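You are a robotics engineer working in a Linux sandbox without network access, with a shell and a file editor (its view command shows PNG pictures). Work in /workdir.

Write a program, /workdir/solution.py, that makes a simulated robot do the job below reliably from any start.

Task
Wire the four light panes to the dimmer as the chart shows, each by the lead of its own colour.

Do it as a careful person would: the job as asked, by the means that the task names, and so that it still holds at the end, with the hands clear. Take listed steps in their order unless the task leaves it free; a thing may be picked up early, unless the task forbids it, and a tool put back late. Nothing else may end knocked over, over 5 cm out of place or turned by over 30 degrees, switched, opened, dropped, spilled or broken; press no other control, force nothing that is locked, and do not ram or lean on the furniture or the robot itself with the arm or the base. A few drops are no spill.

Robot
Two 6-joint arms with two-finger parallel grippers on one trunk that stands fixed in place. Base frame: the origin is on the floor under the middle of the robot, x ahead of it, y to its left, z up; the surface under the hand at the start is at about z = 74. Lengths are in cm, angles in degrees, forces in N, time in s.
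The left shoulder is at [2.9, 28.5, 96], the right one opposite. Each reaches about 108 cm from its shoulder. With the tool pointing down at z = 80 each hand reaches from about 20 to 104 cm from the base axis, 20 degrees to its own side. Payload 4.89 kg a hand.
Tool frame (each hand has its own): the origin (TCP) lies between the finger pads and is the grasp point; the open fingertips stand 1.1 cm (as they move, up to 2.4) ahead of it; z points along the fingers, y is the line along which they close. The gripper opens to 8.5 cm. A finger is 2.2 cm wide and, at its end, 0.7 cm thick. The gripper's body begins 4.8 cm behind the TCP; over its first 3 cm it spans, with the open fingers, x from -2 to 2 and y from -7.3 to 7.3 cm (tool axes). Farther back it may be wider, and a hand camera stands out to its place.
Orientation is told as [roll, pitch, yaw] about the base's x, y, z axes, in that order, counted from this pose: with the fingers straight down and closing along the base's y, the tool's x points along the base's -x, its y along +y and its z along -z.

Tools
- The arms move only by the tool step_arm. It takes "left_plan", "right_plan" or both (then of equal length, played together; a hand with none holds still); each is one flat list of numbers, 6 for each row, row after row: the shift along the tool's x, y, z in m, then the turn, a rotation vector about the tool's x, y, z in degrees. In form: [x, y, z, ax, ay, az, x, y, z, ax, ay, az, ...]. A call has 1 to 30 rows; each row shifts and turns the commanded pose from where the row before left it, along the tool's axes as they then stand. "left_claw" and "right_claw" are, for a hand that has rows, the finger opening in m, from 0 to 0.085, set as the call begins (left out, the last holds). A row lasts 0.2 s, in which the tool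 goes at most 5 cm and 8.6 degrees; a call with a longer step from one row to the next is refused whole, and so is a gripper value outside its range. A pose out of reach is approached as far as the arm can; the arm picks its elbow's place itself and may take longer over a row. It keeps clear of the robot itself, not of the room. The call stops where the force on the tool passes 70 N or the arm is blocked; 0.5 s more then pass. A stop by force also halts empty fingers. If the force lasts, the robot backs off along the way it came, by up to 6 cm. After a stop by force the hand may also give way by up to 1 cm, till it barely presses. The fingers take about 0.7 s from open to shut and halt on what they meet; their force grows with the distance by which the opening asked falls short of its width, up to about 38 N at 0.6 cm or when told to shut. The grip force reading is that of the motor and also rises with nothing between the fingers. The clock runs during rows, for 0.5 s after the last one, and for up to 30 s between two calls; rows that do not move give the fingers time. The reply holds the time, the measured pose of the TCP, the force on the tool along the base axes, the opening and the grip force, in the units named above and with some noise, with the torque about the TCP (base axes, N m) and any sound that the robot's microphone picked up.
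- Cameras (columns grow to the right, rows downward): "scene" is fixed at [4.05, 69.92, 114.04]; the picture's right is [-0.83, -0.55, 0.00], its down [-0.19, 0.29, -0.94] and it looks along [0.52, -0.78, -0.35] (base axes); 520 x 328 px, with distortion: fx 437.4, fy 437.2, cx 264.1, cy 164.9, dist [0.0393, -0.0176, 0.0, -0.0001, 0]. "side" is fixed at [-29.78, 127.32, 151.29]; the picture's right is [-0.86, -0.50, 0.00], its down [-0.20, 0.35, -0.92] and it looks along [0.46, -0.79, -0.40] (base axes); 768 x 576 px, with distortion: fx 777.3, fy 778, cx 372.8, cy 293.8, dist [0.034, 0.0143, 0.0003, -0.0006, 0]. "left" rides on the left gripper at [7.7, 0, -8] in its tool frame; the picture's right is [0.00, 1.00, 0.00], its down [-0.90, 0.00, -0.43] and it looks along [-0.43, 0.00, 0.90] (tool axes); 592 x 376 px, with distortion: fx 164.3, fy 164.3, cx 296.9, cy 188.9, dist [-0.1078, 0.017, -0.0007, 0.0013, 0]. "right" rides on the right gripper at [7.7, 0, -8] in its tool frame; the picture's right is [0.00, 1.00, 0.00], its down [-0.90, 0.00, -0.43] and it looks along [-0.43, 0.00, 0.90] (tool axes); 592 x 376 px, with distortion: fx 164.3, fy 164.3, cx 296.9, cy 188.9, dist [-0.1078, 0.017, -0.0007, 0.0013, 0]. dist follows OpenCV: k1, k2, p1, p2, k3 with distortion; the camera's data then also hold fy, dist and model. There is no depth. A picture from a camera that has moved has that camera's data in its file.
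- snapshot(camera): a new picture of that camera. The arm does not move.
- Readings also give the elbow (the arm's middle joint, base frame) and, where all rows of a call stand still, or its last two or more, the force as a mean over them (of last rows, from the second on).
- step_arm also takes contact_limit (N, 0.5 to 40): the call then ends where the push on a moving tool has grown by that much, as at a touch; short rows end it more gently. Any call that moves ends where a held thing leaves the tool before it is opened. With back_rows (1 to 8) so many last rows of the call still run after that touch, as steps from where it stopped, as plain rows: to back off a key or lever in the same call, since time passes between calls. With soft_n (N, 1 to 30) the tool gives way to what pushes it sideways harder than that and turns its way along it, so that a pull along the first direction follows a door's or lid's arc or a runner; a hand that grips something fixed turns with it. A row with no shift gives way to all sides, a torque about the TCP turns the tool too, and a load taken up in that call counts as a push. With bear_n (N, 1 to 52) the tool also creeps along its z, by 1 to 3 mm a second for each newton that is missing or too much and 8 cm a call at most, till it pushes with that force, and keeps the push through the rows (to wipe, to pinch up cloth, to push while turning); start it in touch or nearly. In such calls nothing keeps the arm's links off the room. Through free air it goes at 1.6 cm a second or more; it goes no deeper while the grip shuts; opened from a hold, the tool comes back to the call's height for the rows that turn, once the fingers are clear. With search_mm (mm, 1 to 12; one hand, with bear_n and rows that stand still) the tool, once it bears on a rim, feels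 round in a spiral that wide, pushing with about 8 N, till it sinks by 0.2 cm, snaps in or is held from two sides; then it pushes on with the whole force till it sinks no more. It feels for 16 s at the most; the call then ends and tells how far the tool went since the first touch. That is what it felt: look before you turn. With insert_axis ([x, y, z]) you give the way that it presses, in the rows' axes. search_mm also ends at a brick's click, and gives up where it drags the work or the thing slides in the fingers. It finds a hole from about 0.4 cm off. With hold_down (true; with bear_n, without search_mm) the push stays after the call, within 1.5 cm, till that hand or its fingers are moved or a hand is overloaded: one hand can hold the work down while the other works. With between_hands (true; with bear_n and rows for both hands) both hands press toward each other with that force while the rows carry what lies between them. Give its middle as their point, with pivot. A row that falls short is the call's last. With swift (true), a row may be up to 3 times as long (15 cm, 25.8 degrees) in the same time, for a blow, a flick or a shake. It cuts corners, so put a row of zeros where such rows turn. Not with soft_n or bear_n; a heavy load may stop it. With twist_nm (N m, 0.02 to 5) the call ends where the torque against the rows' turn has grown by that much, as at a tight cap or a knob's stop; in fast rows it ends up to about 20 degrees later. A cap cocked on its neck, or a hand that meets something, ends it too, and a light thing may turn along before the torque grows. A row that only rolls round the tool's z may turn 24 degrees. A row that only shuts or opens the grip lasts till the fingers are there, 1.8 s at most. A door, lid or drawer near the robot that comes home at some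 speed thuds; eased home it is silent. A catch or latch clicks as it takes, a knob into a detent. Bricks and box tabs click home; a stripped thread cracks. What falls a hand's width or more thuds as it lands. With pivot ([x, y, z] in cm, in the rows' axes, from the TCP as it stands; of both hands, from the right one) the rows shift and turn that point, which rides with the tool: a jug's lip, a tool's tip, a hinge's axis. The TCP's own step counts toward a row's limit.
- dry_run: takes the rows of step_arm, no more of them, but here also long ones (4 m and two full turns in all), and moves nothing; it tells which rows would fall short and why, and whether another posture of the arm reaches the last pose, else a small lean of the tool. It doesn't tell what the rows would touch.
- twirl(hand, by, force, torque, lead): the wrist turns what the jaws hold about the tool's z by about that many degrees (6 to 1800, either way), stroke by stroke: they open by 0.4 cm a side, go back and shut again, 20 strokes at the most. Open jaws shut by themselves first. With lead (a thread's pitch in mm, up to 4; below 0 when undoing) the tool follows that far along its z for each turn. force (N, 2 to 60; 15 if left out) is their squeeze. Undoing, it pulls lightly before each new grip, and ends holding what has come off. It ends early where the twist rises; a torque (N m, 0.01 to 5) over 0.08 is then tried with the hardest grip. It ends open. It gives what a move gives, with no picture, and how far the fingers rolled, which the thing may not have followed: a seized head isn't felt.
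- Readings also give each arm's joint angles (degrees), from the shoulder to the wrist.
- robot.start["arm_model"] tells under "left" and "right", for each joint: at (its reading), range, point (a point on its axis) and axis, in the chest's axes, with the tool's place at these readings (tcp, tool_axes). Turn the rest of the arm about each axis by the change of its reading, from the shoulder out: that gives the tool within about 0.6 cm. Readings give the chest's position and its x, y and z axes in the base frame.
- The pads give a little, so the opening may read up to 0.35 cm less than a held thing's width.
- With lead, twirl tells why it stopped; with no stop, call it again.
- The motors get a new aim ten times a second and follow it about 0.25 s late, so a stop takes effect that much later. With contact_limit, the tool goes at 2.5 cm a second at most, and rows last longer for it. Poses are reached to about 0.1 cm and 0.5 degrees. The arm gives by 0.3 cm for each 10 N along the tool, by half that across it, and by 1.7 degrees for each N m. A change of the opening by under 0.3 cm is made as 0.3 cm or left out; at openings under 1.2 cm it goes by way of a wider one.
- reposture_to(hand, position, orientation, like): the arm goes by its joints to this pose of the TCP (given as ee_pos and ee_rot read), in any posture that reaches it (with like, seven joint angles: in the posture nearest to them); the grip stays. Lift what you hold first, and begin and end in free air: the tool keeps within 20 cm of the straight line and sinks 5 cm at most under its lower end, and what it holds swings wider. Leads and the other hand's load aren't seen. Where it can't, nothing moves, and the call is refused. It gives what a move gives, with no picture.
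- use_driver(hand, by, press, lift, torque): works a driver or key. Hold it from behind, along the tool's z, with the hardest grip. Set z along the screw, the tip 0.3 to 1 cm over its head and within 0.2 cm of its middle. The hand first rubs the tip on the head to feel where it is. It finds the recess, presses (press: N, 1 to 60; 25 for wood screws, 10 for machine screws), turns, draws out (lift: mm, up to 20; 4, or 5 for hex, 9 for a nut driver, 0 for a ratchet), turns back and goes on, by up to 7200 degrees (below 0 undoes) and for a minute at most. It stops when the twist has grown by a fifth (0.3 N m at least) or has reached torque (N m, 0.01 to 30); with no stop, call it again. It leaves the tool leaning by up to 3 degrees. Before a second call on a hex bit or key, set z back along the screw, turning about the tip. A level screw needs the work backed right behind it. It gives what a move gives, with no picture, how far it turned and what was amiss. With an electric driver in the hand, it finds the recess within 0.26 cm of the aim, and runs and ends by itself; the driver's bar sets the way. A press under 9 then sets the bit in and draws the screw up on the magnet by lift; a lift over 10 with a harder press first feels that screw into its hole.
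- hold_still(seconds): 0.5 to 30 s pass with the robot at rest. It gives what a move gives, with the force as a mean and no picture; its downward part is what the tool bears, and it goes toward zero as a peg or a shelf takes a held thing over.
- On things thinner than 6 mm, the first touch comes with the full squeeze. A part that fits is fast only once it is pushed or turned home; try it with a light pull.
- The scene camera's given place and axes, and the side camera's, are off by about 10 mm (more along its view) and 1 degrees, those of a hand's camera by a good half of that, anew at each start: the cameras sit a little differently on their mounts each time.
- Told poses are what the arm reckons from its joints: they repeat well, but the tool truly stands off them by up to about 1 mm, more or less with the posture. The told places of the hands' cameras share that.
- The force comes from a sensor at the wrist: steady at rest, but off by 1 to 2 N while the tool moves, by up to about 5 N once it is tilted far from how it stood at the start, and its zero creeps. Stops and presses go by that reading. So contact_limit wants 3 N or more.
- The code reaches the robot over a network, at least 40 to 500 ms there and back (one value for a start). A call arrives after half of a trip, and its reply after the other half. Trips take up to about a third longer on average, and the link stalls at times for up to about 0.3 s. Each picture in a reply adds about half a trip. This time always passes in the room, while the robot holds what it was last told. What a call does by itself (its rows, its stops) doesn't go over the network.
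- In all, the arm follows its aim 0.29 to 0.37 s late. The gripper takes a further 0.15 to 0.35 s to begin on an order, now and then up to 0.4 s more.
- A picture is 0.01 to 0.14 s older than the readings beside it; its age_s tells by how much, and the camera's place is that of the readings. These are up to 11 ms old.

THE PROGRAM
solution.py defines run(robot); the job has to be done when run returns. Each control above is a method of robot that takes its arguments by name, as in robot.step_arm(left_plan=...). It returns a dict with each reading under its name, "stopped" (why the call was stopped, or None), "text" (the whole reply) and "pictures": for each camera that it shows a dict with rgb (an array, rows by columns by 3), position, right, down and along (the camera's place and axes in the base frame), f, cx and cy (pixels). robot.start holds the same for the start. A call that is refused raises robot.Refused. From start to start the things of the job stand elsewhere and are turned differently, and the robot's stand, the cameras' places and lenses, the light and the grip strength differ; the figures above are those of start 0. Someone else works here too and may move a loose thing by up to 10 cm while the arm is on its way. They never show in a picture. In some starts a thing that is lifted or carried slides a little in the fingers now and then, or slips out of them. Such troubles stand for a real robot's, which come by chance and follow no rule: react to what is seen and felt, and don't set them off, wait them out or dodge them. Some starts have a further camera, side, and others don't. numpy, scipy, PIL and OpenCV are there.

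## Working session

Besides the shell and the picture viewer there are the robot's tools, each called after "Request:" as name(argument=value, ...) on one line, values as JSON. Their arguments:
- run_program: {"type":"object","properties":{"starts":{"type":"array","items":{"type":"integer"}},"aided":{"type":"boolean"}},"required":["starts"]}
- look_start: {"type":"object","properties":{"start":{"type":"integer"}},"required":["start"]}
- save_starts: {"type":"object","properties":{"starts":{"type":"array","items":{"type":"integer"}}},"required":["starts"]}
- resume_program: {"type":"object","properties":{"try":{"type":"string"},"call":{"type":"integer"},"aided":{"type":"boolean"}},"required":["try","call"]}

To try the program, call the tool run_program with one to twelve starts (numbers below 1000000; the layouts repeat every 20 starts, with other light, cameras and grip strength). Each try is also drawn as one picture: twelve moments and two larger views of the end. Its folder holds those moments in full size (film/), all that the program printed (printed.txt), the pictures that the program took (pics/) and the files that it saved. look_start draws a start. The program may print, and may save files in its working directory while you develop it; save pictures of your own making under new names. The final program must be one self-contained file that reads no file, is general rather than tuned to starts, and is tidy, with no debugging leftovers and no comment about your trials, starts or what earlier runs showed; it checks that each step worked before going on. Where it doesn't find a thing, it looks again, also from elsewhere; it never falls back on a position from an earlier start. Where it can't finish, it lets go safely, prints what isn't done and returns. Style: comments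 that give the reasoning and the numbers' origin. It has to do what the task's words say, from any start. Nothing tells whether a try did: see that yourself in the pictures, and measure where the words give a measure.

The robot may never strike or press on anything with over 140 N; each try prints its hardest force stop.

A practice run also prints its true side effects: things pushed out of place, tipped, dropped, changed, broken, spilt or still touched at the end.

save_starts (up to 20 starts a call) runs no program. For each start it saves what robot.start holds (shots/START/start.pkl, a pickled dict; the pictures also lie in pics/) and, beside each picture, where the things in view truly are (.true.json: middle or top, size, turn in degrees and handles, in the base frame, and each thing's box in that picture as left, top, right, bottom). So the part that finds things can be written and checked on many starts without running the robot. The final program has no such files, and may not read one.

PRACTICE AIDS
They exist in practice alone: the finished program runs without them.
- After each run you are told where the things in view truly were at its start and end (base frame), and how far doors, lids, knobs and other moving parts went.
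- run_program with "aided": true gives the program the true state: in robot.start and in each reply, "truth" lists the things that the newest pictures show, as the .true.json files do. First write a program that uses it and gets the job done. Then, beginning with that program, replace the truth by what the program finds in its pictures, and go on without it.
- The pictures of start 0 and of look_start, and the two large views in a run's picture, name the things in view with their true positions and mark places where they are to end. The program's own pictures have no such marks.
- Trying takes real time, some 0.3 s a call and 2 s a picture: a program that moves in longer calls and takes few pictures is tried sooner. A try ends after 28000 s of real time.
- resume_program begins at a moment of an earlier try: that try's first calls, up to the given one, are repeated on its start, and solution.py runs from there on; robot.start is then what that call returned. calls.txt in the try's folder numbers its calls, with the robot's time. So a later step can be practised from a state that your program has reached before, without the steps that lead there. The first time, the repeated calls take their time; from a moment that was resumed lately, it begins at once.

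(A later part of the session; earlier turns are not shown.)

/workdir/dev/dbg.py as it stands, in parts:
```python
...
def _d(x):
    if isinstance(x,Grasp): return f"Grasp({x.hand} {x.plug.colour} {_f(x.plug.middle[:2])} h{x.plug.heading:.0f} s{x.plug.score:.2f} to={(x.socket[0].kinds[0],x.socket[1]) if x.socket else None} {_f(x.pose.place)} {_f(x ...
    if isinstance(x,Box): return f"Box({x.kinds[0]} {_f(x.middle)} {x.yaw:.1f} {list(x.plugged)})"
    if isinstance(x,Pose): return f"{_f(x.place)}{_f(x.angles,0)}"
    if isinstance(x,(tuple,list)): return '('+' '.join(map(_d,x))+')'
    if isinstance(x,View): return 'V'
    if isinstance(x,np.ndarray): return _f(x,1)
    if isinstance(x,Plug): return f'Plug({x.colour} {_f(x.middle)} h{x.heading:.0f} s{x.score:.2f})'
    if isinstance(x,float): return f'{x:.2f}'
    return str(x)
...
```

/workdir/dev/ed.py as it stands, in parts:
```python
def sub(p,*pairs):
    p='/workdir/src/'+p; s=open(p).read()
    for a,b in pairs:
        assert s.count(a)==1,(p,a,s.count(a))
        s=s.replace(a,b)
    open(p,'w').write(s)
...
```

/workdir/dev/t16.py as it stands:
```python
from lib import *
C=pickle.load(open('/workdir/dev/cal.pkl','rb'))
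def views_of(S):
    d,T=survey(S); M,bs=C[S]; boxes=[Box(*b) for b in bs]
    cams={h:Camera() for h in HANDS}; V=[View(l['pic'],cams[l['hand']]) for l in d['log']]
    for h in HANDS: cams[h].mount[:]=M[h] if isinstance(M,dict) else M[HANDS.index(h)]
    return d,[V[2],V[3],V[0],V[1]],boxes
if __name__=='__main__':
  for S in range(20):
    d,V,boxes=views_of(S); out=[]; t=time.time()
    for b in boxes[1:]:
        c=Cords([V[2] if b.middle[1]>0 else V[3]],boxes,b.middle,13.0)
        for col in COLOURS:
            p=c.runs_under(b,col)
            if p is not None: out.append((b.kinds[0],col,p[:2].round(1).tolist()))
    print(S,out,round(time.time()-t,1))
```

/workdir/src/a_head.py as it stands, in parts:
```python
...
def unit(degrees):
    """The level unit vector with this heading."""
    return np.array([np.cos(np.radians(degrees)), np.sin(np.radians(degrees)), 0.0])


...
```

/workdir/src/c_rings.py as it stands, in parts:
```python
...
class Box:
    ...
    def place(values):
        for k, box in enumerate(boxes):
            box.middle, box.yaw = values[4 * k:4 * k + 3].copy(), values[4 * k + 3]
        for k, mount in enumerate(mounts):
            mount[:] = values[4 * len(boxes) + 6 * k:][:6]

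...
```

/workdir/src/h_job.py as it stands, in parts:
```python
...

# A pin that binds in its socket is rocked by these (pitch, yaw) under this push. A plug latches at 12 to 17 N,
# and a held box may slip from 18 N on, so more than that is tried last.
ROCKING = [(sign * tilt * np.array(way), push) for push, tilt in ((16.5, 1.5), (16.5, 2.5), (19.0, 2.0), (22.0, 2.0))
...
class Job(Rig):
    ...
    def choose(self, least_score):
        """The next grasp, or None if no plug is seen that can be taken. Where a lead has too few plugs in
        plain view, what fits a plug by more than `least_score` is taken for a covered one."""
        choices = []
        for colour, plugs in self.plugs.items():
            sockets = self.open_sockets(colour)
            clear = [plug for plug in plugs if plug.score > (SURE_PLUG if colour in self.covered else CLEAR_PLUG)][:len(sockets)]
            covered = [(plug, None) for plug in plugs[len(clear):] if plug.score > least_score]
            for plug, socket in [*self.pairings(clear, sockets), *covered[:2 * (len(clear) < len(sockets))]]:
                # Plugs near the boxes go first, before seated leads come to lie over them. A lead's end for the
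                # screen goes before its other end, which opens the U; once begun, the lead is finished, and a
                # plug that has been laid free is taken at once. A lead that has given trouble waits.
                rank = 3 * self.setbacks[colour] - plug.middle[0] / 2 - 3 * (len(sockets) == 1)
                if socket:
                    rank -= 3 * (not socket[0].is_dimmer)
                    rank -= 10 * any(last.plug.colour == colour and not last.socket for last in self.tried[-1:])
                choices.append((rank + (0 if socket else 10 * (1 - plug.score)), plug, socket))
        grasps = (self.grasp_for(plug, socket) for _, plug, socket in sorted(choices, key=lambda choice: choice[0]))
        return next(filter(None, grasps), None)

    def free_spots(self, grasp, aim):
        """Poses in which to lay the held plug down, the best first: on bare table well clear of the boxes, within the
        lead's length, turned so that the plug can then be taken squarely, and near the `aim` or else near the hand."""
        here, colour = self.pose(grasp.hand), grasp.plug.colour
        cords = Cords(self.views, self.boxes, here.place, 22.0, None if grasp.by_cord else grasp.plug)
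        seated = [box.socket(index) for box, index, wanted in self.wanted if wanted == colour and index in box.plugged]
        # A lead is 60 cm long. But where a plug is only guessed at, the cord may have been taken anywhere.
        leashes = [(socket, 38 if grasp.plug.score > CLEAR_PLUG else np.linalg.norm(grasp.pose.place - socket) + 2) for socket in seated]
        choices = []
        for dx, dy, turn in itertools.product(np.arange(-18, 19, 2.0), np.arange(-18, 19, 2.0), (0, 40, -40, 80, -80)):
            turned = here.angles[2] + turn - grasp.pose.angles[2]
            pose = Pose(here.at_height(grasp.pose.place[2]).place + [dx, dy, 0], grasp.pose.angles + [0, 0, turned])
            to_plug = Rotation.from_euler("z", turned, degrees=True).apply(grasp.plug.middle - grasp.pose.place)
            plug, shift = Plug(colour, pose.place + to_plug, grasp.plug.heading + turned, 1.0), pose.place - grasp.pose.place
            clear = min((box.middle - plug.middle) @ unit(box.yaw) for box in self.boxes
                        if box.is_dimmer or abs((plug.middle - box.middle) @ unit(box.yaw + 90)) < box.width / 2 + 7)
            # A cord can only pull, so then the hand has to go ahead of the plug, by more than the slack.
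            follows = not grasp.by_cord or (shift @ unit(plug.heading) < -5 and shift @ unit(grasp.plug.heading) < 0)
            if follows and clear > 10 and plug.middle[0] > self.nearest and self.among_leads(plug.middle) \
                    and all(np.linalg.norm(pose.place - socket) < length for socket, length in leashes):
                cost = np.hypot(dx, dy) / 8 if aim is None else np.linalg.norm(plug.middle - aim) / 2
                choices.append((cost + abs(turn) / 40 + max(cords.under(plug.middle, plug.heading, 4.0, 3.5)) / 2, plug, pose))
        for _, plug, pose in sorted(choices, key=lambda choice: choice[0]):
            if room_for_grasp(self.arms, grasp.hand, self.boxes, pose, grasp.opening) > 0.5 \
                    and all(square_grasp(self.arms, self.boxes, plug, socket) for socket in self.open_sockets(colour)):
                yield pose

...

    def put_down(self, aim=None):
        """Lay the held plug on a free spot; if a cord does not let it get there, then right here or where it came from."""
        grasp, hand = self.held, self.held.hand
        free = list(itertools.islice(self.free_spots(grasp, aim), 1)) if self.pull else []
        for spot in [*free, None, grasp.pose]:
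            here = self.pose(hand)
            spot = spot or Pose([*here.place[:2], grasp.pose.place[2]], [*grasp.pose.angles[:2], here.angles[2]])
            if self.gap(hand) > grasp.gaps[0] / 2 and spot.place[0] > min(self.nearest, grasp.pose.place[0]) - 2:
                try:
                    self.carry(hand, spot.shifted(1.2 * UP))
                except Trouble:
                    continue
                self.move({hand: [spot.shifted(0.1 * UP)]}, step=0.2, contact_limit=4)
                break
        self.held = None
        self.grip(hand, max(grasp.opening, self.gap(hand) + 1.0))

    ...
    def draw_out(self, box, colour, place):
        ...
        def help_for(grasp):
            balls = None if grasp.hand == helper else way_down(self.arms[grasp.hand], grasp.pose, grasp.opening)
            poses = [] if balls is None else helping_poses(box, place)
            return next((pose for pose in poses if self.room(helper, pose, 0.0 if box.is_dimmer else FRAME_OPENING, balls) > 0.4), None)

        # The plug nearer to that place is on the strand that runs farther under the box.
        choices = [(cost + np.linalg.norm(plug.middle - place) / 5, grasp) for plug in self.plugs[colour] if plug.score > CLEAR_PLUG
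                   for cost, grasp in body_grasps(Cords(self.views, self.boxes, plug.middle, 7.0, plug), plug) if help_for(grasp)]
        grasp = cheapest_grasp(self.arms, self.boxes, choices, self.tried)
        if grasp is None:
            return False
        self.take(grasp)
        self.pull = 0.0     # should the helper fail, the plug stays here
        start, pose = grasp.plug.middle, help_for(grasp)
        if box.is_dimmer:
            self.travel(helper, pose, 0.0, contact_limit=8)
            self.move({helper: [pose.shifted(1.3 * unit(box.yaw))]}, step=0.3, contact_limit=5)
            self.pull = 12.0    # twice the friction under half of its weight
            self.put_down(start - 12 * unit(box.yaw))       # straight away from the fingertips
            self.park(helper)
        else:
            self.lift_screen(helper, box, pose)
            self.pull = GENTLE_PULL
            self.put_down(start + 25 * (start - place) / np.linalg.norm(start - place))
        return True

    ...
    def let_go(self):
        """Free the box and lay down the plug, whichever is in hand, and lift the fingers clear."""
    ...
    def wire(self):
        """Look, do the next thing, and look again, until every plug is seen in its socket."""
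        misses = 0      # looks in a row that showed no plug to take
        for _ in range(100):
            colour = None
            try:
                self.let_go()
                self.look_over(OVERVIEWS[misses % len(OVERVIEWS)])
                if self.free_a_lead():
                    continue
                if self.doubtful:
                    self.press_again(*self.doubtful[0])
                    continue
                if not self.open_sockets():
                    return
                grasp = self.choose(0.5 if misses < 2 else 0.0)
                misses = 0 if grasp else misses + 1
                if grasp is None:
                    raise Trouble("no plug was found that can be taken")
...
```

View /tmp/a1.png

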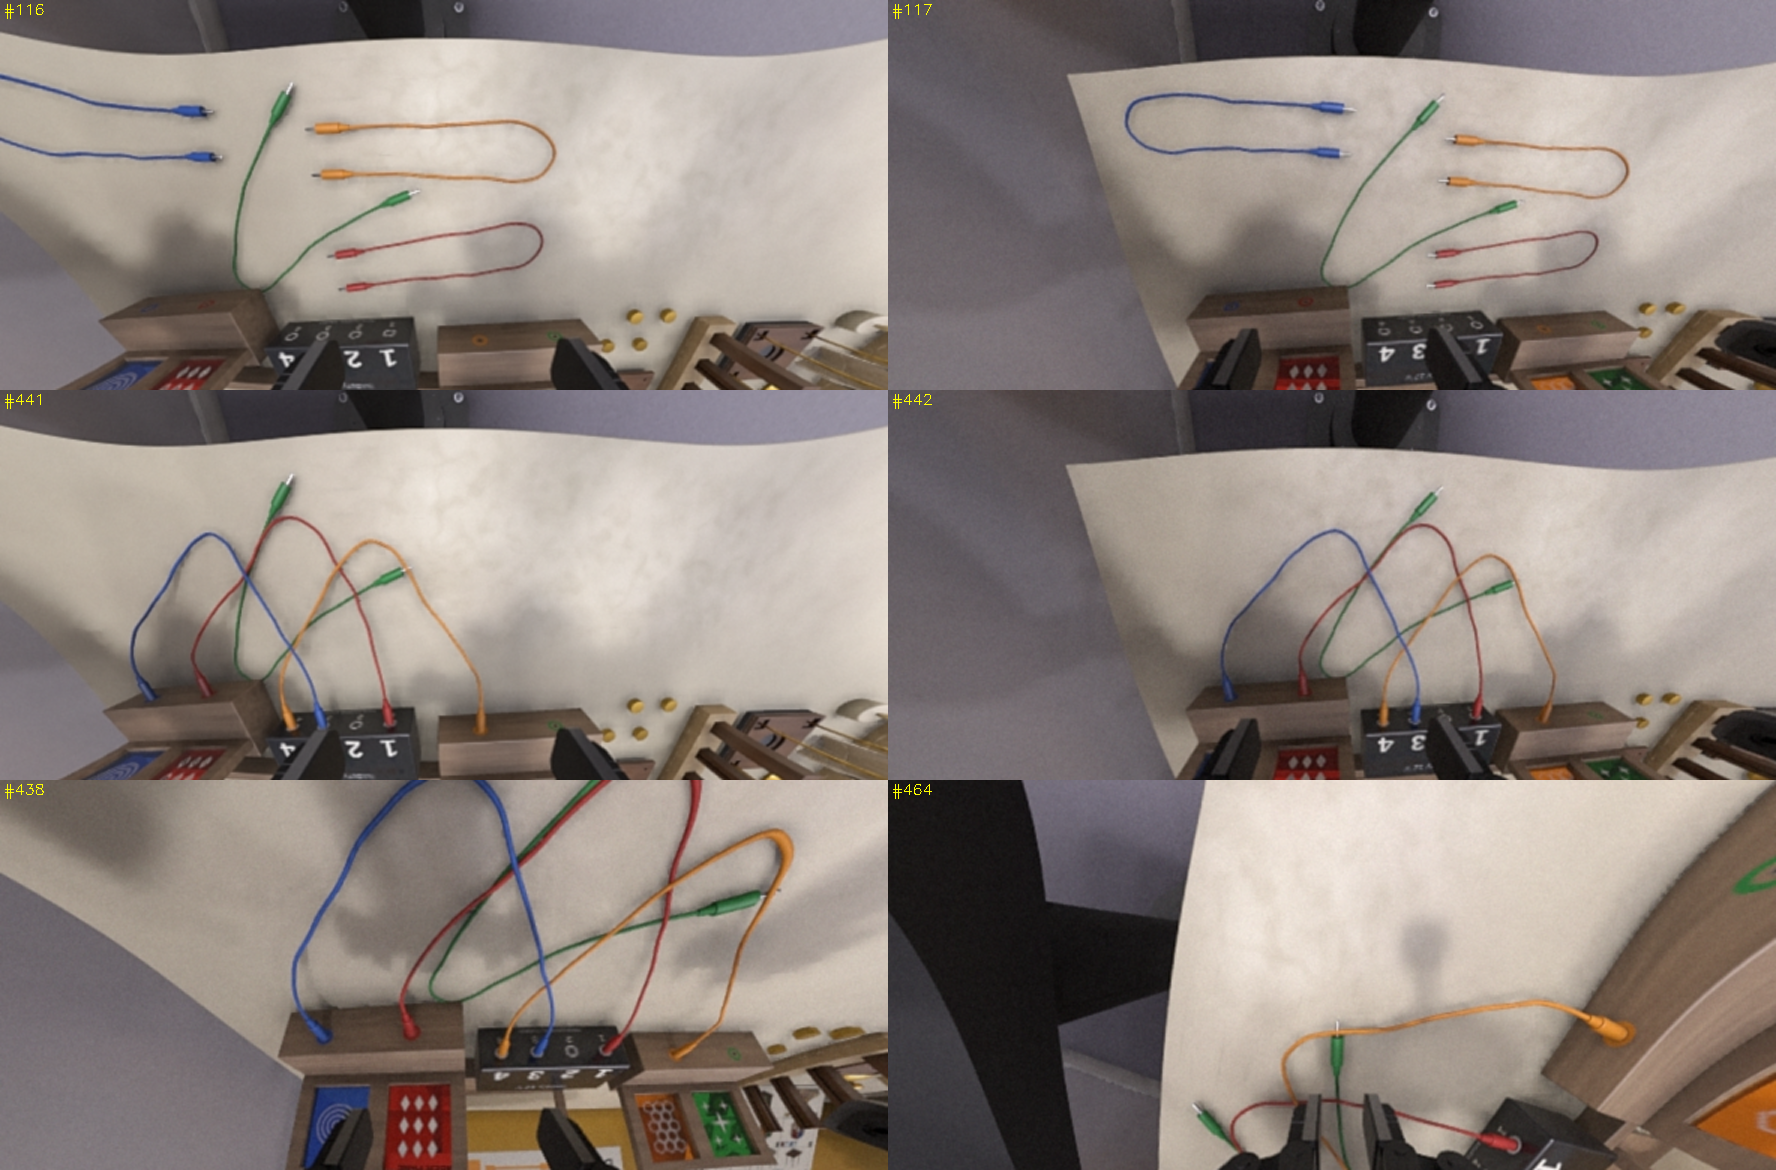

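View /tmp/a.png

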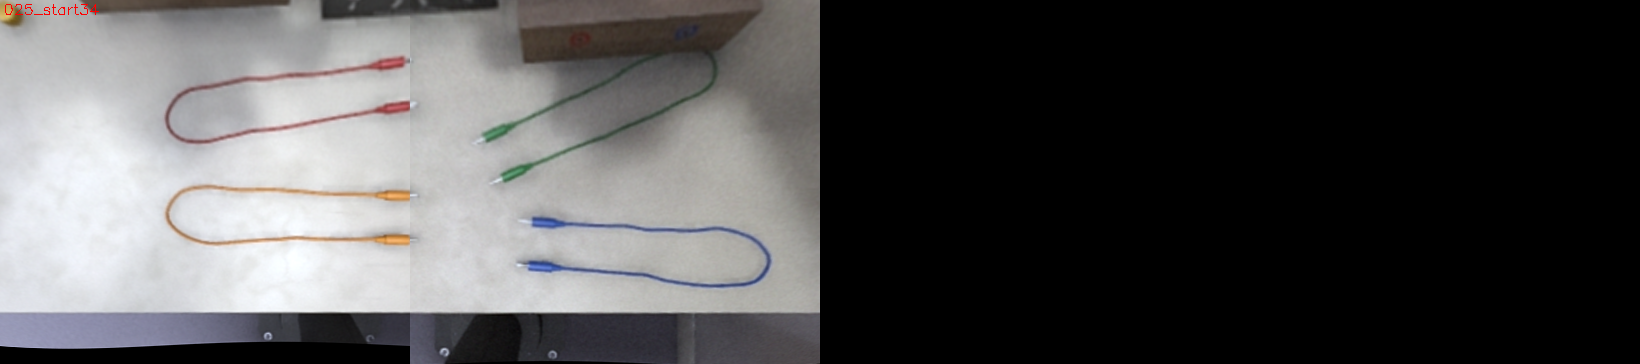

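```bash
cd /workdir && sed -n 44,140p runs/025_start34/log.txt | cut -c1-200 | grep -v "snap\|follow_box"; sed -n 95,175p src/d_plugs.py
```

```text
  #39 t70/67 R 8r [47.03,-14.18,98.06] [0.2,-0.1,0.0] F[0.0,0.1,0.2] g8.51 {'right_claw': 0.085} 
  #40 t73/68 L 7r [47.03,13.88,97.95] [0.0,0.0,-0.1] F[-0.3,-0.1,-0.3] g8.51 {'left_claw': 0.085} 
> draw_out (Box(red [55.71,-23.40,78.31] 4.2 []) green [55.5,-25.8,74.2])
> take (Grasp(left green [47.38,-9.67] h114 s0.95 to=None [47.38,-9.67,76.47] [0,0,-66] o2.2))
  #43 t80/82 R 11r [36.04,-37.92,118.05] [-0.1,-0.1,0.0] F[0.1,0.3,0.3] g0.0 {'right_claw': 0.0} 
  #44 t83/86 L 11r [47.40,-9.70,84.98] [0.3,-0.1,-65.8] F[-0.6,0.6,0.3] g2.21 {'left_claw': 0.022} 
< aim Grasp(left green [47.53,-9.77] h116 s0.97 to=None [47.53,-9.77,76.47] [0,0,-66] o2.2) 
  #46 t87/90 L 3r [47.49,-9.73,77.31] [-0.3,-0.1,-66.2] F[-0.4,-0.1,0.8] g2.21 {'cl': 6} 
  #47 t89/91 L 5r [47.52,-9.82,76.46] [0.2,0.0,-66.2] F[-0.5,-0.1,0.5] g2.21 {'cl': 4} 
  #48 t91/93 L 1r [47.52,-9.82,76.45] [0.2,0.0,-66.2] F[-0.7,-0.2,0.3] g1.09 {'left_claw': 0.0} 
> lift_screen (right Box(red [55.71,-23.40,78.31] 4.2 []) [61.99,-22.94,93.84][0,0,-86])
  #49 t94/96 R 13r [61.90,-22.94,98.93] [-0.3,0.2,-85.6] F[0.2,0.1,0.2] g4.51 {'right_claw': 0.045} 
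  #50 t97/100 R 3r [61.98,-23.01,93.80] [0.2,-0.1,-86.1] F[-0.1,-0.6,0.5] g4.51 {'cl': 5} 
  #51 t99/102 R 1r [62.02,-22.98,93.82] [0.2,-0.1,-85.9] F[0.8,0.1,0.4] g1.41 {'right_claw': 0.0} 
  #52 t102/106 R 7r [61.74,-22.92,95.26] [-0.2,0.1,-86.1] F[0.0,-0.2,-12.2] g1.41  
> put_down ([36.2,12.7,75.1])
  #53 t118/145 L 19r [43.54,8.22,77.75] [0.2,0.0,-66.2] F[-0.6,0.1,0.1] g1.09 {'cl': 4.5} 
  #54 t121/148 L 6r [43.56,8.23,76.47] [-0.3,0.0,-66.2] F[-0.9,0.2,0.0] g1.09 {'cl': 4} 
  #55 t122/151 L 1r [43.57,8.22,76.45] [-0.3,0.0,-66.2] F[-0.9,0.1,0.2] g2.24 {'left_claw': 0.022} 
< draw_out True 
> release_screen ()
  #56 t124/155 R 11r [61.69,-22.93,94.18] [-0.2,0.0,-86.1] F[0.5,-1.2,-10.1] g1.41 {'cl': 5} STOP row 9 (right hand): limit
  #57 t126/158 R 1r [61.62,-22.99,94.15] [-0.2,0.0,-86.1] F[0.5,-0.2,0.7] g4.48 {'right_claw': 0.045} 
  #58 t128/160 R 4r [61.67,-22.98,98.97] [-0.2,0.0,-86.1] F[0.1,-0.4,0.1] g4.48  
  #59 t129/162 L 3r [43.52,8.25,85.02] [-0.3,0.0,-66.2] F[-0.8,0.5,-0.6] g2.24  
> look_over ((47 14 24))
  #60 t133/165 L 16r [44.34,13.81,91.01] [0.0,-39.9,-0.3] F[-0.6,1.4,-1.2] g8.48 {'left_claw': 0.085} 
  #61 t138/168 R 22r [44.23,-14.14,90.99] [-0.1,-40.0,0.3] F[-1.0,0.5,0.2] g8.48 {'right_claw': 0.085} 
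  #64 t142/175 L 8r [46.90,13.89,97.97] [0.1,0.0,0.2] F[-0.2,-0.4,-0.4] g8.48 {'left_claw': 0.085} 
  #65 t145/176 R 8r [46.95,-14.10,98.00] [-0.1,0.0,-0.2] F[0.3,0.0,0.2] g8.48 {'right_claw': 0.085} 
> draw_out (Box(red [55.67,-23.29,78.42] 3.9 []) green [54.7,-14.5,74.3])
> take (Grasp(left green [38.96,-9.86] h138 s0.98 to=None [38.96,-9.86,76.47] [0,0,-42] o2.2))
  #68 t152/186 R 11r [35.99,-38.01,117.96] [0.1,-0.2,0.0] F[0.0,0.1,0.4] g0.0 {'right_claw': 0.0} 
  #69 t155/188 L 10r [39.08,-9.93,84.98] [0.0,-0.3,-41.7] F[-0.1,0.1,0.2] g2.24 {'left_claw': 0.022} 
< aim Grasp(left green [39.11,-9.99] h138 s0.97 to=None [39.11,-9.99,76.47] [0,0,-42] o2.2) 
  #71 t160/191 L 3r [39.14,-9.94,77.30] [0.2,0.3,-42.2] F[-0.9,-0.3,0.2] g2.24 {'cl': 6} 
  #72 t161/191 L 5r [39.03,-9.97,76.44] [0.0,-0.2,-42.2] F[-0.1,0.0,0.0] g2.24 {'cl': 4} 
  #73 t163/193 L 1r [39.03,-9.97,76.44] [0.0,-0.2,-41.7] F[-0.3,0.1,0.2] g1.09 {'left_claw': 0.0} 
> lift_screen (right Box(red [55.67,-23.29,78.42] 3.9 []) [61.95,-22.87,93.95][0,0,-86])
  #74 t166/196 R 13r [62.00,-22.90,98.99] [0.0,0.1,-86.1] F[0.2,-0.1,0.5] g4.51 {'right_claw': 0.045} 
  #75 t169/198 R 3r [61.95,-22.92,93.97] [0.0,0.1,-86.1] F[-0.2,0.1,0.6] g4.51 {'cl': 5} 
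  #76 t171/200 R 1r [61.96,-22.93,93.99] [0.1,-0.1,-86.1] F[0.7,-1.0,1.2] g1.41 {'right_claw': 0.0} 
  #77 t173/203 R 7r [61.64,-22.89,95.29] [-0.1,0.0,-86.1] F[0.1,-0.2,-12.3] g1.41  
> put_down ([15.0,-2.7,74.9])
  #78 t186/228 L 14r [33.16,-3.95,77.63] [0.0,-0.2,-41.7] F[-0.7,0.6,0.0] g1.09 {'cl': 4.5} 
  #79 t188/232 L 6r [33.07,-4.06,76.56] [-0.3,0.5,-41.7] F[-1.1,0.4,0.5] g1.09 {'cl': 4} 
  #80 t189/233 L 1r [33.05,-3.98,76.55] [-0.3,0.5,-41.7] F[-0.6,0.1,0.2] g2.24 {'left_claw': 0.022} 
< draw_out True 
> release_screen ()
  #81 t192/236 R 11r [61.70,-22.89,94.05] [-0.2,0.1,-86.1] F[0.3,-0.3,-10.4] g1.41 {'cl': 5} STOP row 10 (right hand): limit
  #82 t194/238 R 1r [61.60,-22.93,94.06] [-0.1,0.2,-86.1] F[-0.1,-0.3,0.5] g4.48 {'right_claw': 0.045} 
  #83 t195/239 R 4r [61.63,-22.89,98.97] [-0.1,0.2,-86.1] F[0.4,-0.2,0.3] g4.48  
  #84 t197/240 L 3r [33.02,-3.96,84.96] [-0.3,0.5,-41.7] F[-0.3,0.3,-0.2] g2.24  
> look_over ((47 14 24))
  #85 t201/245 L 14r [44.25,13.86,91.07] [0.0,-39.9,0.1] F[-0.6,1.2,-0.4] g8.51 {'left_claw': 0.085} 
  #86 t207/247 R 22r [44.23,-14.18,90.89] [-0.2,-39.9,0.2] F[-1.4,0.4,0.1] g8.48 {'right_claw': 0.085} 
  #89 t211/252 L 7r [47.00,13.81,97.96] [0.1,-0.1,0.0] F[-0.5,0.3,-0.3] g8.51 {'left_claw': 0.085} 
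  #90 t213/254 R 8r [46.97,-14.10,98.09] [0.0,-0.3,0.1] F[-0.4,0.3,0.1] g8.48 {'right_claw': 0.085} 
> draw_out (Box(red [55.72,-23.11,78.45] 4.1 []) green [54.8,-15.4,74.3])
> take (Grasp(left green [33.02,-3.73] h138 s0.97 to=None [33.02,-3.73,76.47] [0,0,-42] o2.2))
  #93 t221/268 R 11r [36.05,-37.98,118.01] [0.0,0.1,-0.2] F[0.5,0.2,0.2] g0.0 {'right_claw': 0.0} 
  #94 t223/271 L 9r [32.98,-3.73,84.97] [-0.1,-0.1,-42.0] F[-0.4,0.5,0.2] g2.24 {'left_claw': 0.022} 
< aim Grasp(left green [33.13,-3.83] h138 s0.96 to=None [33.13,-3.83,76.47] [0,0,-42] o2.2) 
  #96 t228/276 L 3r [33.15,-3.78,77.32] [-0.1,-0.1,-42.0] F[-0.8,0.3,0.0] g2.24 {'cl': 6} 
  #97 t230/277 L 5r [33.18,-3.77,76.46] [-0.1,-0.1,-42.0] F[-0.3,0.1,0.5] g2.24 {'cl': 4} 
  #98 t231/279 L 1r [33.17,-3.78,76.45] [0.1,0.4,-42.0] F[-0.6,0.1,0.5] g1.09 {'left_claw': 0.0} 
> lift_screen (right Box(red [55.72,-23.11,78.45] 4.1 []) [62.01,-22.66,93.98][0,0,-86])
  #99 t235/284 R 13r [61.91,-22.51,98.95] [-0.1,0.1,-85.6] F[-0.4,-0.1,0.2] g4.48 {'right_claw': 0.045} 
  #100 t238/286 R 3r [61.96,-22.68,93.94] [-0.2,0.1,-86.1] F[0.0,0.1,0.7] g4.48 {'cl': 5} 
  #101 t240/289 R 1r [61.98,-22.69,93.98] [-0.2,0.0,-86.2] F[0.1,0.3,0.6] g1.41 {'right_claw': 0.0} 
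  #102 t242/291 R 7r [61.71,-22.70,95.32] [0.4,-0.1,-85.6] F[-0.3,0.1,-12.2] g1.41  
> put_down ([11.0,8.1,74.8])
  #103 t246/298 L 2r [33.17,-3.82,77.67] [-0.1,-0.1,-42.0] F[-0.7,0.5,0.1] g1.09 {'cl': 4.5} 
  #104 t248/301 L 6r [33.14,-3.84,76.58] [-0.1,-0.1,-42.0] F[-0.6,0.2,-0.2] g1.09 {'cl': 4} 
  #105 t250/303 L 1r [33.17,-3.80,76.58] [0.2,-0.2,-42.0] F[-0.4,0.5,0.3] g2.24 {'left_claw': 0.022} 
< draw_out True 
> release_screen ()


def loose_plugs(views, colour, boxes):
    """The plugs of this colour that lie on the table, the clearest first. A cord that hangs near a camera
    may look as thick as a plug, but another camera then sees nothing at that place on the table."""
    plugs = []
    for view in views:
        for plug in find_plugs(view, colour, boxes):
            fits = [fit_plug(other, colour, plug.middle, [plug.heading], 0.5) for other in views
                    if other.shows(other.project(plug.middle)) and not hidden_by_boxes(other, plug.middle, boxes)]
            if len(fits) > 1:
                middle, score = np.mean([fit.middle for fit in fits], axis=0), np.mean([fit.score for fit in fits])
                plugs.append(Plug(colour, middle, plug.heading, score))
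    return distinct(plugs)


def plug_in_socket(view, box, index, colour):
    """Whether this picture shows a plug of this colour in the socket, be it home or part way in."""
    # From 1.5 to 2.5 cm in front of the socket there is the plug's body in either case.
    points = np.array([[box.at(-out, box.offsets[index] + aside) for out in (1.5, 2.0, 2.5)] for aside in (-0.3, 0, 0.3)])
    # A plug there gives over 0.47, the wood behind an empty socket under 0.35.
    return np.median(view.sample(view.feature(colour), view.project(points))) > 0.42


def runs_under(view, box, colour):
    """Where a cord of this colour crosses the table right up to the box's front, or None."""
    out, left = np.meshgrid(np.arange(0.4, 2.0, 0.15), np.arange(-box.width / 2 - 0.2, box.width / 2 + 0.3, 0.1), indexing="ij")
    points = box.at(-out[..., None], left[..., None], 0.15 - SOCKET_HEIGHT)
    strip = view.sample(cv2.dilate(view.feature(colour), np.ones((2, 2))), view.project(points) + 0.5)
    # Each line along the front has to meet it. A cord gives over 0.24, bare table under 0.12.
    return points[0, strip[0].argmax()] if strip.max(1).min() > 0.17 else None


class Cords:
    """The cords within `reach` of `centre`, but for the end of `plug`, as maps: those on the table and those
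    above it. A point in space holds a cord only if all the pictures show one there."""

    STEP = 0.15

    def __init__(self, views, boxes, centre, reach, plug=None):
        self.corner = centre[:2] - reach
        span = np.arange(0, 2 * reach, self.STEP)
        heights = np.arange(0.15, SOCKET_HEIGHT + 0.3, 0.3)     # no cord hangs higher than the sockets
        z, x, y = np.meshgrid(TABLE_Z + heights, self.corner[0] + span, self.corner[1] + span, indexing="ij")
        points = np.stack([x, y, z], -1).reshape(-1, len(span), 3)
        witnesses, denied = np.zeros(points.shape[:2], int), np.zeros(points.shape[:2], bool)
        votes = {colour: witnesses.copy() for colour in COLOURS}
        for view in views:
            pixels, sight = view.project(points), view.place - points
            # A picture tells nothing where a box is in the line of sight: the wood passes for red or amber.
            behind = points - sight * (points[..., 2:] - TABLE_Z) / sight[..., 2:]
            tells = view.shows(pixels) & ~hidden_by_boxes(view, behind, boxes)
            # Widening the cords by a pixel allows for the cameras' errors.
            seen = {colour: view.sample(cv2.dilate(view.feature(colour), np.ones((2, 2))), pixels + 0.5) > 0.22 for colour in COLOURS}
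            witnesses += tells
            denied |= tells & ~np.any(list(seen.values()), axis=0)
            if plug:
                across = np.cross(sight, unit(plug.heading))
                own = np.abs(((points - plug.middle) * across).sum(-1)) < (PLUG_RADIUS + 0.4) * np.linalg.norm(across, axis=-1)
            for colour in COLOURS:
                if plug and abs(wrap(COLOURS[colour][0] - COLOURS[plug.colour][0])) < 45:   # a plug's rim may take a near hue
                    seen[colour] &= ~own
                votes[colour] += tells & seen[colour]
        # In some of the pictures another cord may lie in front, so the colour goes by the majority.
        filled = {colour: (~denied & (2 * count > witnesses)).reshape(z.shape) for colour, count in votes.items()}
        self.places = np.stack([x[0], y[0]], -1)
        self.low = {colour: cells[0] for colour, cells in filled.items()}
        # One picture alone cannot tell heights; and seen from two, a cord on the table blurs up to about 1 cm.
        self.high = {colour: (cells & (witnesses.reshape(z.shape) > 1))[heights > 1.0].any(0) for colour, cells in filled.items()}
        self.all = {colour: cells[0] | (cells & (witnesses.reshape(z.shape) > 2)).any(0) for colour, cells in filled.items()}

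    def under(self, place, yaw, half_length, half_width, but=None):
        """About how many cm of cord lie on the table in this rectangle, and how many hang over it; but for one colour."""
        along, aside = np.meshgrid(np.arange(-half_length, half_length, 0.1), np.arange(-half_width, half_width, 0.1))
        points = place[:2] + along[..., None] * unit(yaw)[:2] + aside[..., None] * unit(yaw + 90)[:2]
        i, j = np.clip(np.round((points - self.corner) / self.STEP).astype(int), 0, len(self.places) - 1).T
        covered = (np.any([cells[i, j] for colour, cells in layer.items() if colour != but], axis=0) for layer in (self.low, self.high))
        return [cells.sum() * 0.1 ** 2 / 0.6 for cells in covered]      # a cord maps 0.6 cm wide

    def stretches(self, plug):
        """Places where the cord that leaves this plug lies on the table, each as (middle, heading towards
```

```bash
cd /workdir && cp -r src src_v4 && PYTHONPATH=dev python - <<'EOF'
from ed import sub
sub('h_job.py',
('''# A pin that binds in its socket is rocked by these (pitch, yaw) under this push. A plug latches at 12 to 17 N,
# and a held box may slip from 18 N on, so more than that is tried last.''',
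'''# A pin that binds in its socket is rocked by these (pitch, yaw) under this push. A plug latches at 12 to 17 N,
# and it may slide between the pads from 18 N on, so more than that is tried last.'''),
('''                # plug that has been laid free is taken at once. A lead that has given trouble waits.
                rank = 3 * self.setbacks[colour] - plug.middle[0] / 2 - 3 * (len(sockets) == 1)
''','''                # plug that has been laid free is taken at once. A lead that has given trouble waits, and
                # so does a plug that has been taken before and is still in the same place.
                rank = 3 * self.setbacks[colour] - plug.middle[0] / 2 - 3 * (len(sockets) == 1)
                rank += 2 * sum(last.plug.colour == colour and np.linalg.norm(last.plug.middle - plug.middle) < 3
                                for last in self.tried)
'''),
('''    def free_spots(self, grasp, aim):
        """Poses in which to lay the held plug down, the best first: on bare table well clear of the boxes, within the
        lead's length, turned so that the plug can then be taken squarely, and near the `aim` or else near the hand."""''',
'''    def free_spots(self, grasp, miss):
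        """Poses in which to lay the held plug down, the best first: on bare table well clear of the boxes, within
        the lead's length, and turned so that the plug can then be taken squarely. `miss` tells by how much a
        place falls short of where the plug should go; without it, it stays near the hand."""'''),
('''cost = np.hypot(dx, dy) / 8 if aim is None else np.linalg.norm(plug.middle - aim) / 2''',
 '''cost = miss(plug.middle) / 2 if miss else np.hypot(dx, dy) / 8'''),
('''    def put_down(self, aim=None):''','''    def put_down(self, miss=None):'''),
('''self.free_spots(grasp, aim), 1)''','''self.free_spots(grasp, miss), 1)'''),
('''        start, pose = grasp.plug.middle, help_for(grasp)
''','''        pose = help_for(grasp)
'''),
('''            self.put_down(start - 12 * unit(box.yaw))       # straight away from the fingertips
''','''            aim = grasp.plug.middle - 12 * unit(box.yaw)        # straight away from the fingertips
            self.put_down(lambda spot: np.linalg.norm(spot - aim))
'''),
('''            self.put_down(start + 25 * (start - place) / np.linalg.norm(start - place))
''','''            self.put_down(lambda spot: -np.linalg.norm(spot - place))       # the farther away, the more cord comes out
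'''),
('''        misses = 0      # looks in a row that showed no plug to take
        for _ in range(100):
            colour = None
            try:
                self.let_go()
''','''        misses = 0      # looks in a row that showed no plug to take
        colour = None   # of the lead in hand
        for _ in range(100):
            try:
                self.let_go()
                if colour and not self.pull:        # its cord held the hand back, so it may yet be caught under a box
                    self.unchecked += [(box, colour) for box in self.boxes if colour not in box.plugged.values()]
                colour = None
'''),
)
EOF
sed -i "s/    if isinstance(x,float): return f'{x:.2f}'/&\n    if callable(x): return 'fn'/" dev/dbg.py
dev/mk.sh dev/dbg.py && cat dev/boxes.py && cat dev/push2.py && cat dev/mock2.py | head -60
```

```text
# boxes.py run: estimated and true box places at each look
import sys,pickle,numpy as np
for run in sys.argv[1:]:
  last=None
  for vs,bs,tr in pickle.load(open(f'/workdir/runs/{run}/looks.pkl','rb')):
    T={n:c for n,c in tr}; s=''
    for k,m,y,pl in bs:
        n={'white':'dimmer','red':'red and blue screen','green':'green and amber screen'}[k[0]]
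        c=m[:2]+4.5*np.array([np.cos(np.radians(y)),np.sin(np.radians(y))]); t=T.get(n)
        s+=f' | {k[0][0]}{"".join(map(str,sorted(pl)))} {c[0]:.1f},{c[1]:.1f} {y:.0f}'+(f' true {t[0]:.1f},{t[1]:.1f}' if t else '')+(' BAD' if t and np.linalg.norm(c-t[:2])>.6 else '')
    if s!=last: print(vs[3][1],s)
    last=s
import re,glob,sys,numpy as np
for f in sorted(glob.glob(f'/workdir/runs/{sys.argv[1]}*/log.txt')):
    L=open(f).read(); out=[]
    for m in re.finditer(r"> push_home \(Box\((\w+) \[(.*?)\] (\S+) .*\) (\d)\)\n((?:  #.*\n)+)",L):
        mid=np.array(eval(m.group(2))); y=np.radians(float(m.group(3))); u=np.array([np.cos(y),np.sin(y),0]); F=[];D=[];snap=None
        for l in m.group(5).splitlines():
            g=re.search(r'r \[(.*?)\] \[(.*?)\] F\[(.*?)\] g(\S+)',l); p=np.array(eval(g.group(1))); F.append(-np.array(eval(g.group(3)))@u); D.append((p-mid)@u+2.95)
            if 'snap' in l: snap=len(F); break
        out.append(f'{snap or "X"}:{max(F):.0f}N/{D[-1] if snap else max(D):.1f}')
    print(f.split('/')[3][4:],*out)
from mock import *
from t16 import views_of
class M2(Mock):
    def aim(s,g): return g
    def settle(s,*a): pass
    def force(s,h): return np.array([0,0,-10. if s.lifter==h else 45])
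    def grip(s,h,o): s.G[h]=o if o else (1.3 if s.lifter==h else 1.08)
    def move(s,routes,*a,**o):
        for h,r in routes.items():
            if r: print('      ',h,[(p.place.round().tolist(),round(p.angles[2])) for p in r[-1:]]) if V else 0
        return Mock.move(s,routes,*a,**o)
V=0
for S in map(int,sys.argv[1:]):
    d,views,boxes=views_of(S); J=M2(d['start']); J.boxes=boxes; J.views=views
    J.wanted=[(boxes[0],i,c) for i,c in enumerate(['red','green','blue','amber'])]+[(b,i,c) for b in boxes[1:] for i,c in enumerate(b.kinds)]
    J.nearest=min(p.middle[0] for c in COLOURS for p in loose_plugs(views,c,boxes) if p.score>.85)
    J.unchecked=list(itertools.product(boxes,COLOURS)); J.plugs={c:loose_plugs(views,c,boxes) for c in COLOURS}
    while True:
        J.P={h:J.station(h,47,14,24,0) for h in HANDS}; J.G={h:8.5 for h in HANDS}
        t=time.time()
        try:
            if not J.free_a_lead(): break
            print(round(time.time()-t,1),end='s '); g=J.tried[-1]; l=other_hand(g.hand)
            print(S,g.plug.colour,'grasp',g.hand,g.pose.place.round(1),g.pose.angles.round(),'->',J.P[g.hand].place.round(1),J.P[g.hand].angles.round(),'helper',J.P[l].place.round(1),J.P[l].angles.round(),'room',round(room_between(J.arms[l].balls(J.P[l],1.4),J.arms[g.hand].balls(g.pose,1.1)),1),'nearest',round(J.nearest,1))
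            J.let_go(); J.look_with_both(boxes[0].middle[0]-16,14,17,-40)
        except Trouble as e: print(S,'TROUBLE',e); J.lifter=J.held=None
```

```bash
cd /workdir/dev && time timeout 550 python mock2.py $(seq 0 19) 2>&1 | cut -c1-220
```

```text
3.2s 5 red grasp right [49.2  7.7 76.5] [ 0.  0. 87.] -> [31.2 -8.3 76.6] [ 0.  0. 87.] helper [57.3 25.5 95.3] [  0.   0. -68.] room 8.6 nearest 25.8
3.4s 7 red grasp right [46.7  5.4 76.5] [ 0.  0. 75.] -> [28.7  3.4 76.6] [ 0.  0. 75.] helper [58.3 23.1 95.4] [  0.   0. -79.] room 10.0 nearest 27.9
3.2s 8 amber grasp right [41.3 -0.6 76.5] [ 0.  0. 58.] -> [27.3 -8.6 76.6] [ 0.  0. 58.] helper [57.9 24.6 95.3] [  0.   0. -76.] room 18.9 nearest 27.2
3.3s 10 green grasp left [ 43.8 -10.2  76.5] [  0.   0. -80.] -> [35.8  7.8 76.6] [  0.   0. -80.] helper [ 57.5 -26.8  95.3] [ 0.  0. 64.] room 10.0 nearest 25.6
3.3s 12 green grasp left [43.5 -3.7 76.5] [  0.   0. -64.] -> [39.5 14.3 76.6] [  0.   0. -64.] helper [ 58.2 -24.4  95.2] [ 0.  0. 79.] room 14.2 nearest 27.9
3.2s 14 green grasp left [47.4 -9.9 76.5] [  0.   0. -66.] -> [33.4  8.1 76.6] [  0.   0. -66.] helper [ 61.6 -23.1  95.3] [  0.   0. -86.] room 6.3 nearest 32.8
3.8s 16 red grasp right [53.4 -1.1 76.7] [  0. -20.  50.] -> [41.4 -1.1 76.8] [  0. -20.  50.] helper [ 36.  38. 118.] [0. 0. 0.] room 41.9 nearest 33.4
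3.2s 16 red grasp right [49.3  0.9 76.5] [ 0.  0. 74.] -> [ 43.3 -17.1  76.6] [ 0.  0. 74.] helper [66.4 24.  95.2] [  0.   0. -86.] room 17.3 nearest 33.4
3.5s 19 amber grasp right [42.8 -9.7 76.5] [ 0.  0. 52.] -> [30.8 -1.7 76.6] [ 0.  0. 52.] helper [ 36.  38. 118.] [0. 0. 0.] room 42.2 nearest 28.5
3.2s 19 red grasp right [47.5 10.6 76.5] [ 0.  0. 62.] -> [29.5 -1.4 76.6] [ 0.  0. 62.] helper [60.2 18.3 95.3] [ 0.  0. 89.] room 3.8 nearest 28.5
3.0s 19 amber grasp right [39.  -6.8 76.5] [ 0.  0. 52.] -> [ 37.  -24.8  76.6] [ 0.  0. 92.] helper [60.2 18.3 95.3] [ 0.  0. 89.] room 18.6 nearest 28.5
real	2m43.755s
user	2m37.843s
sys	0m5.755s
```

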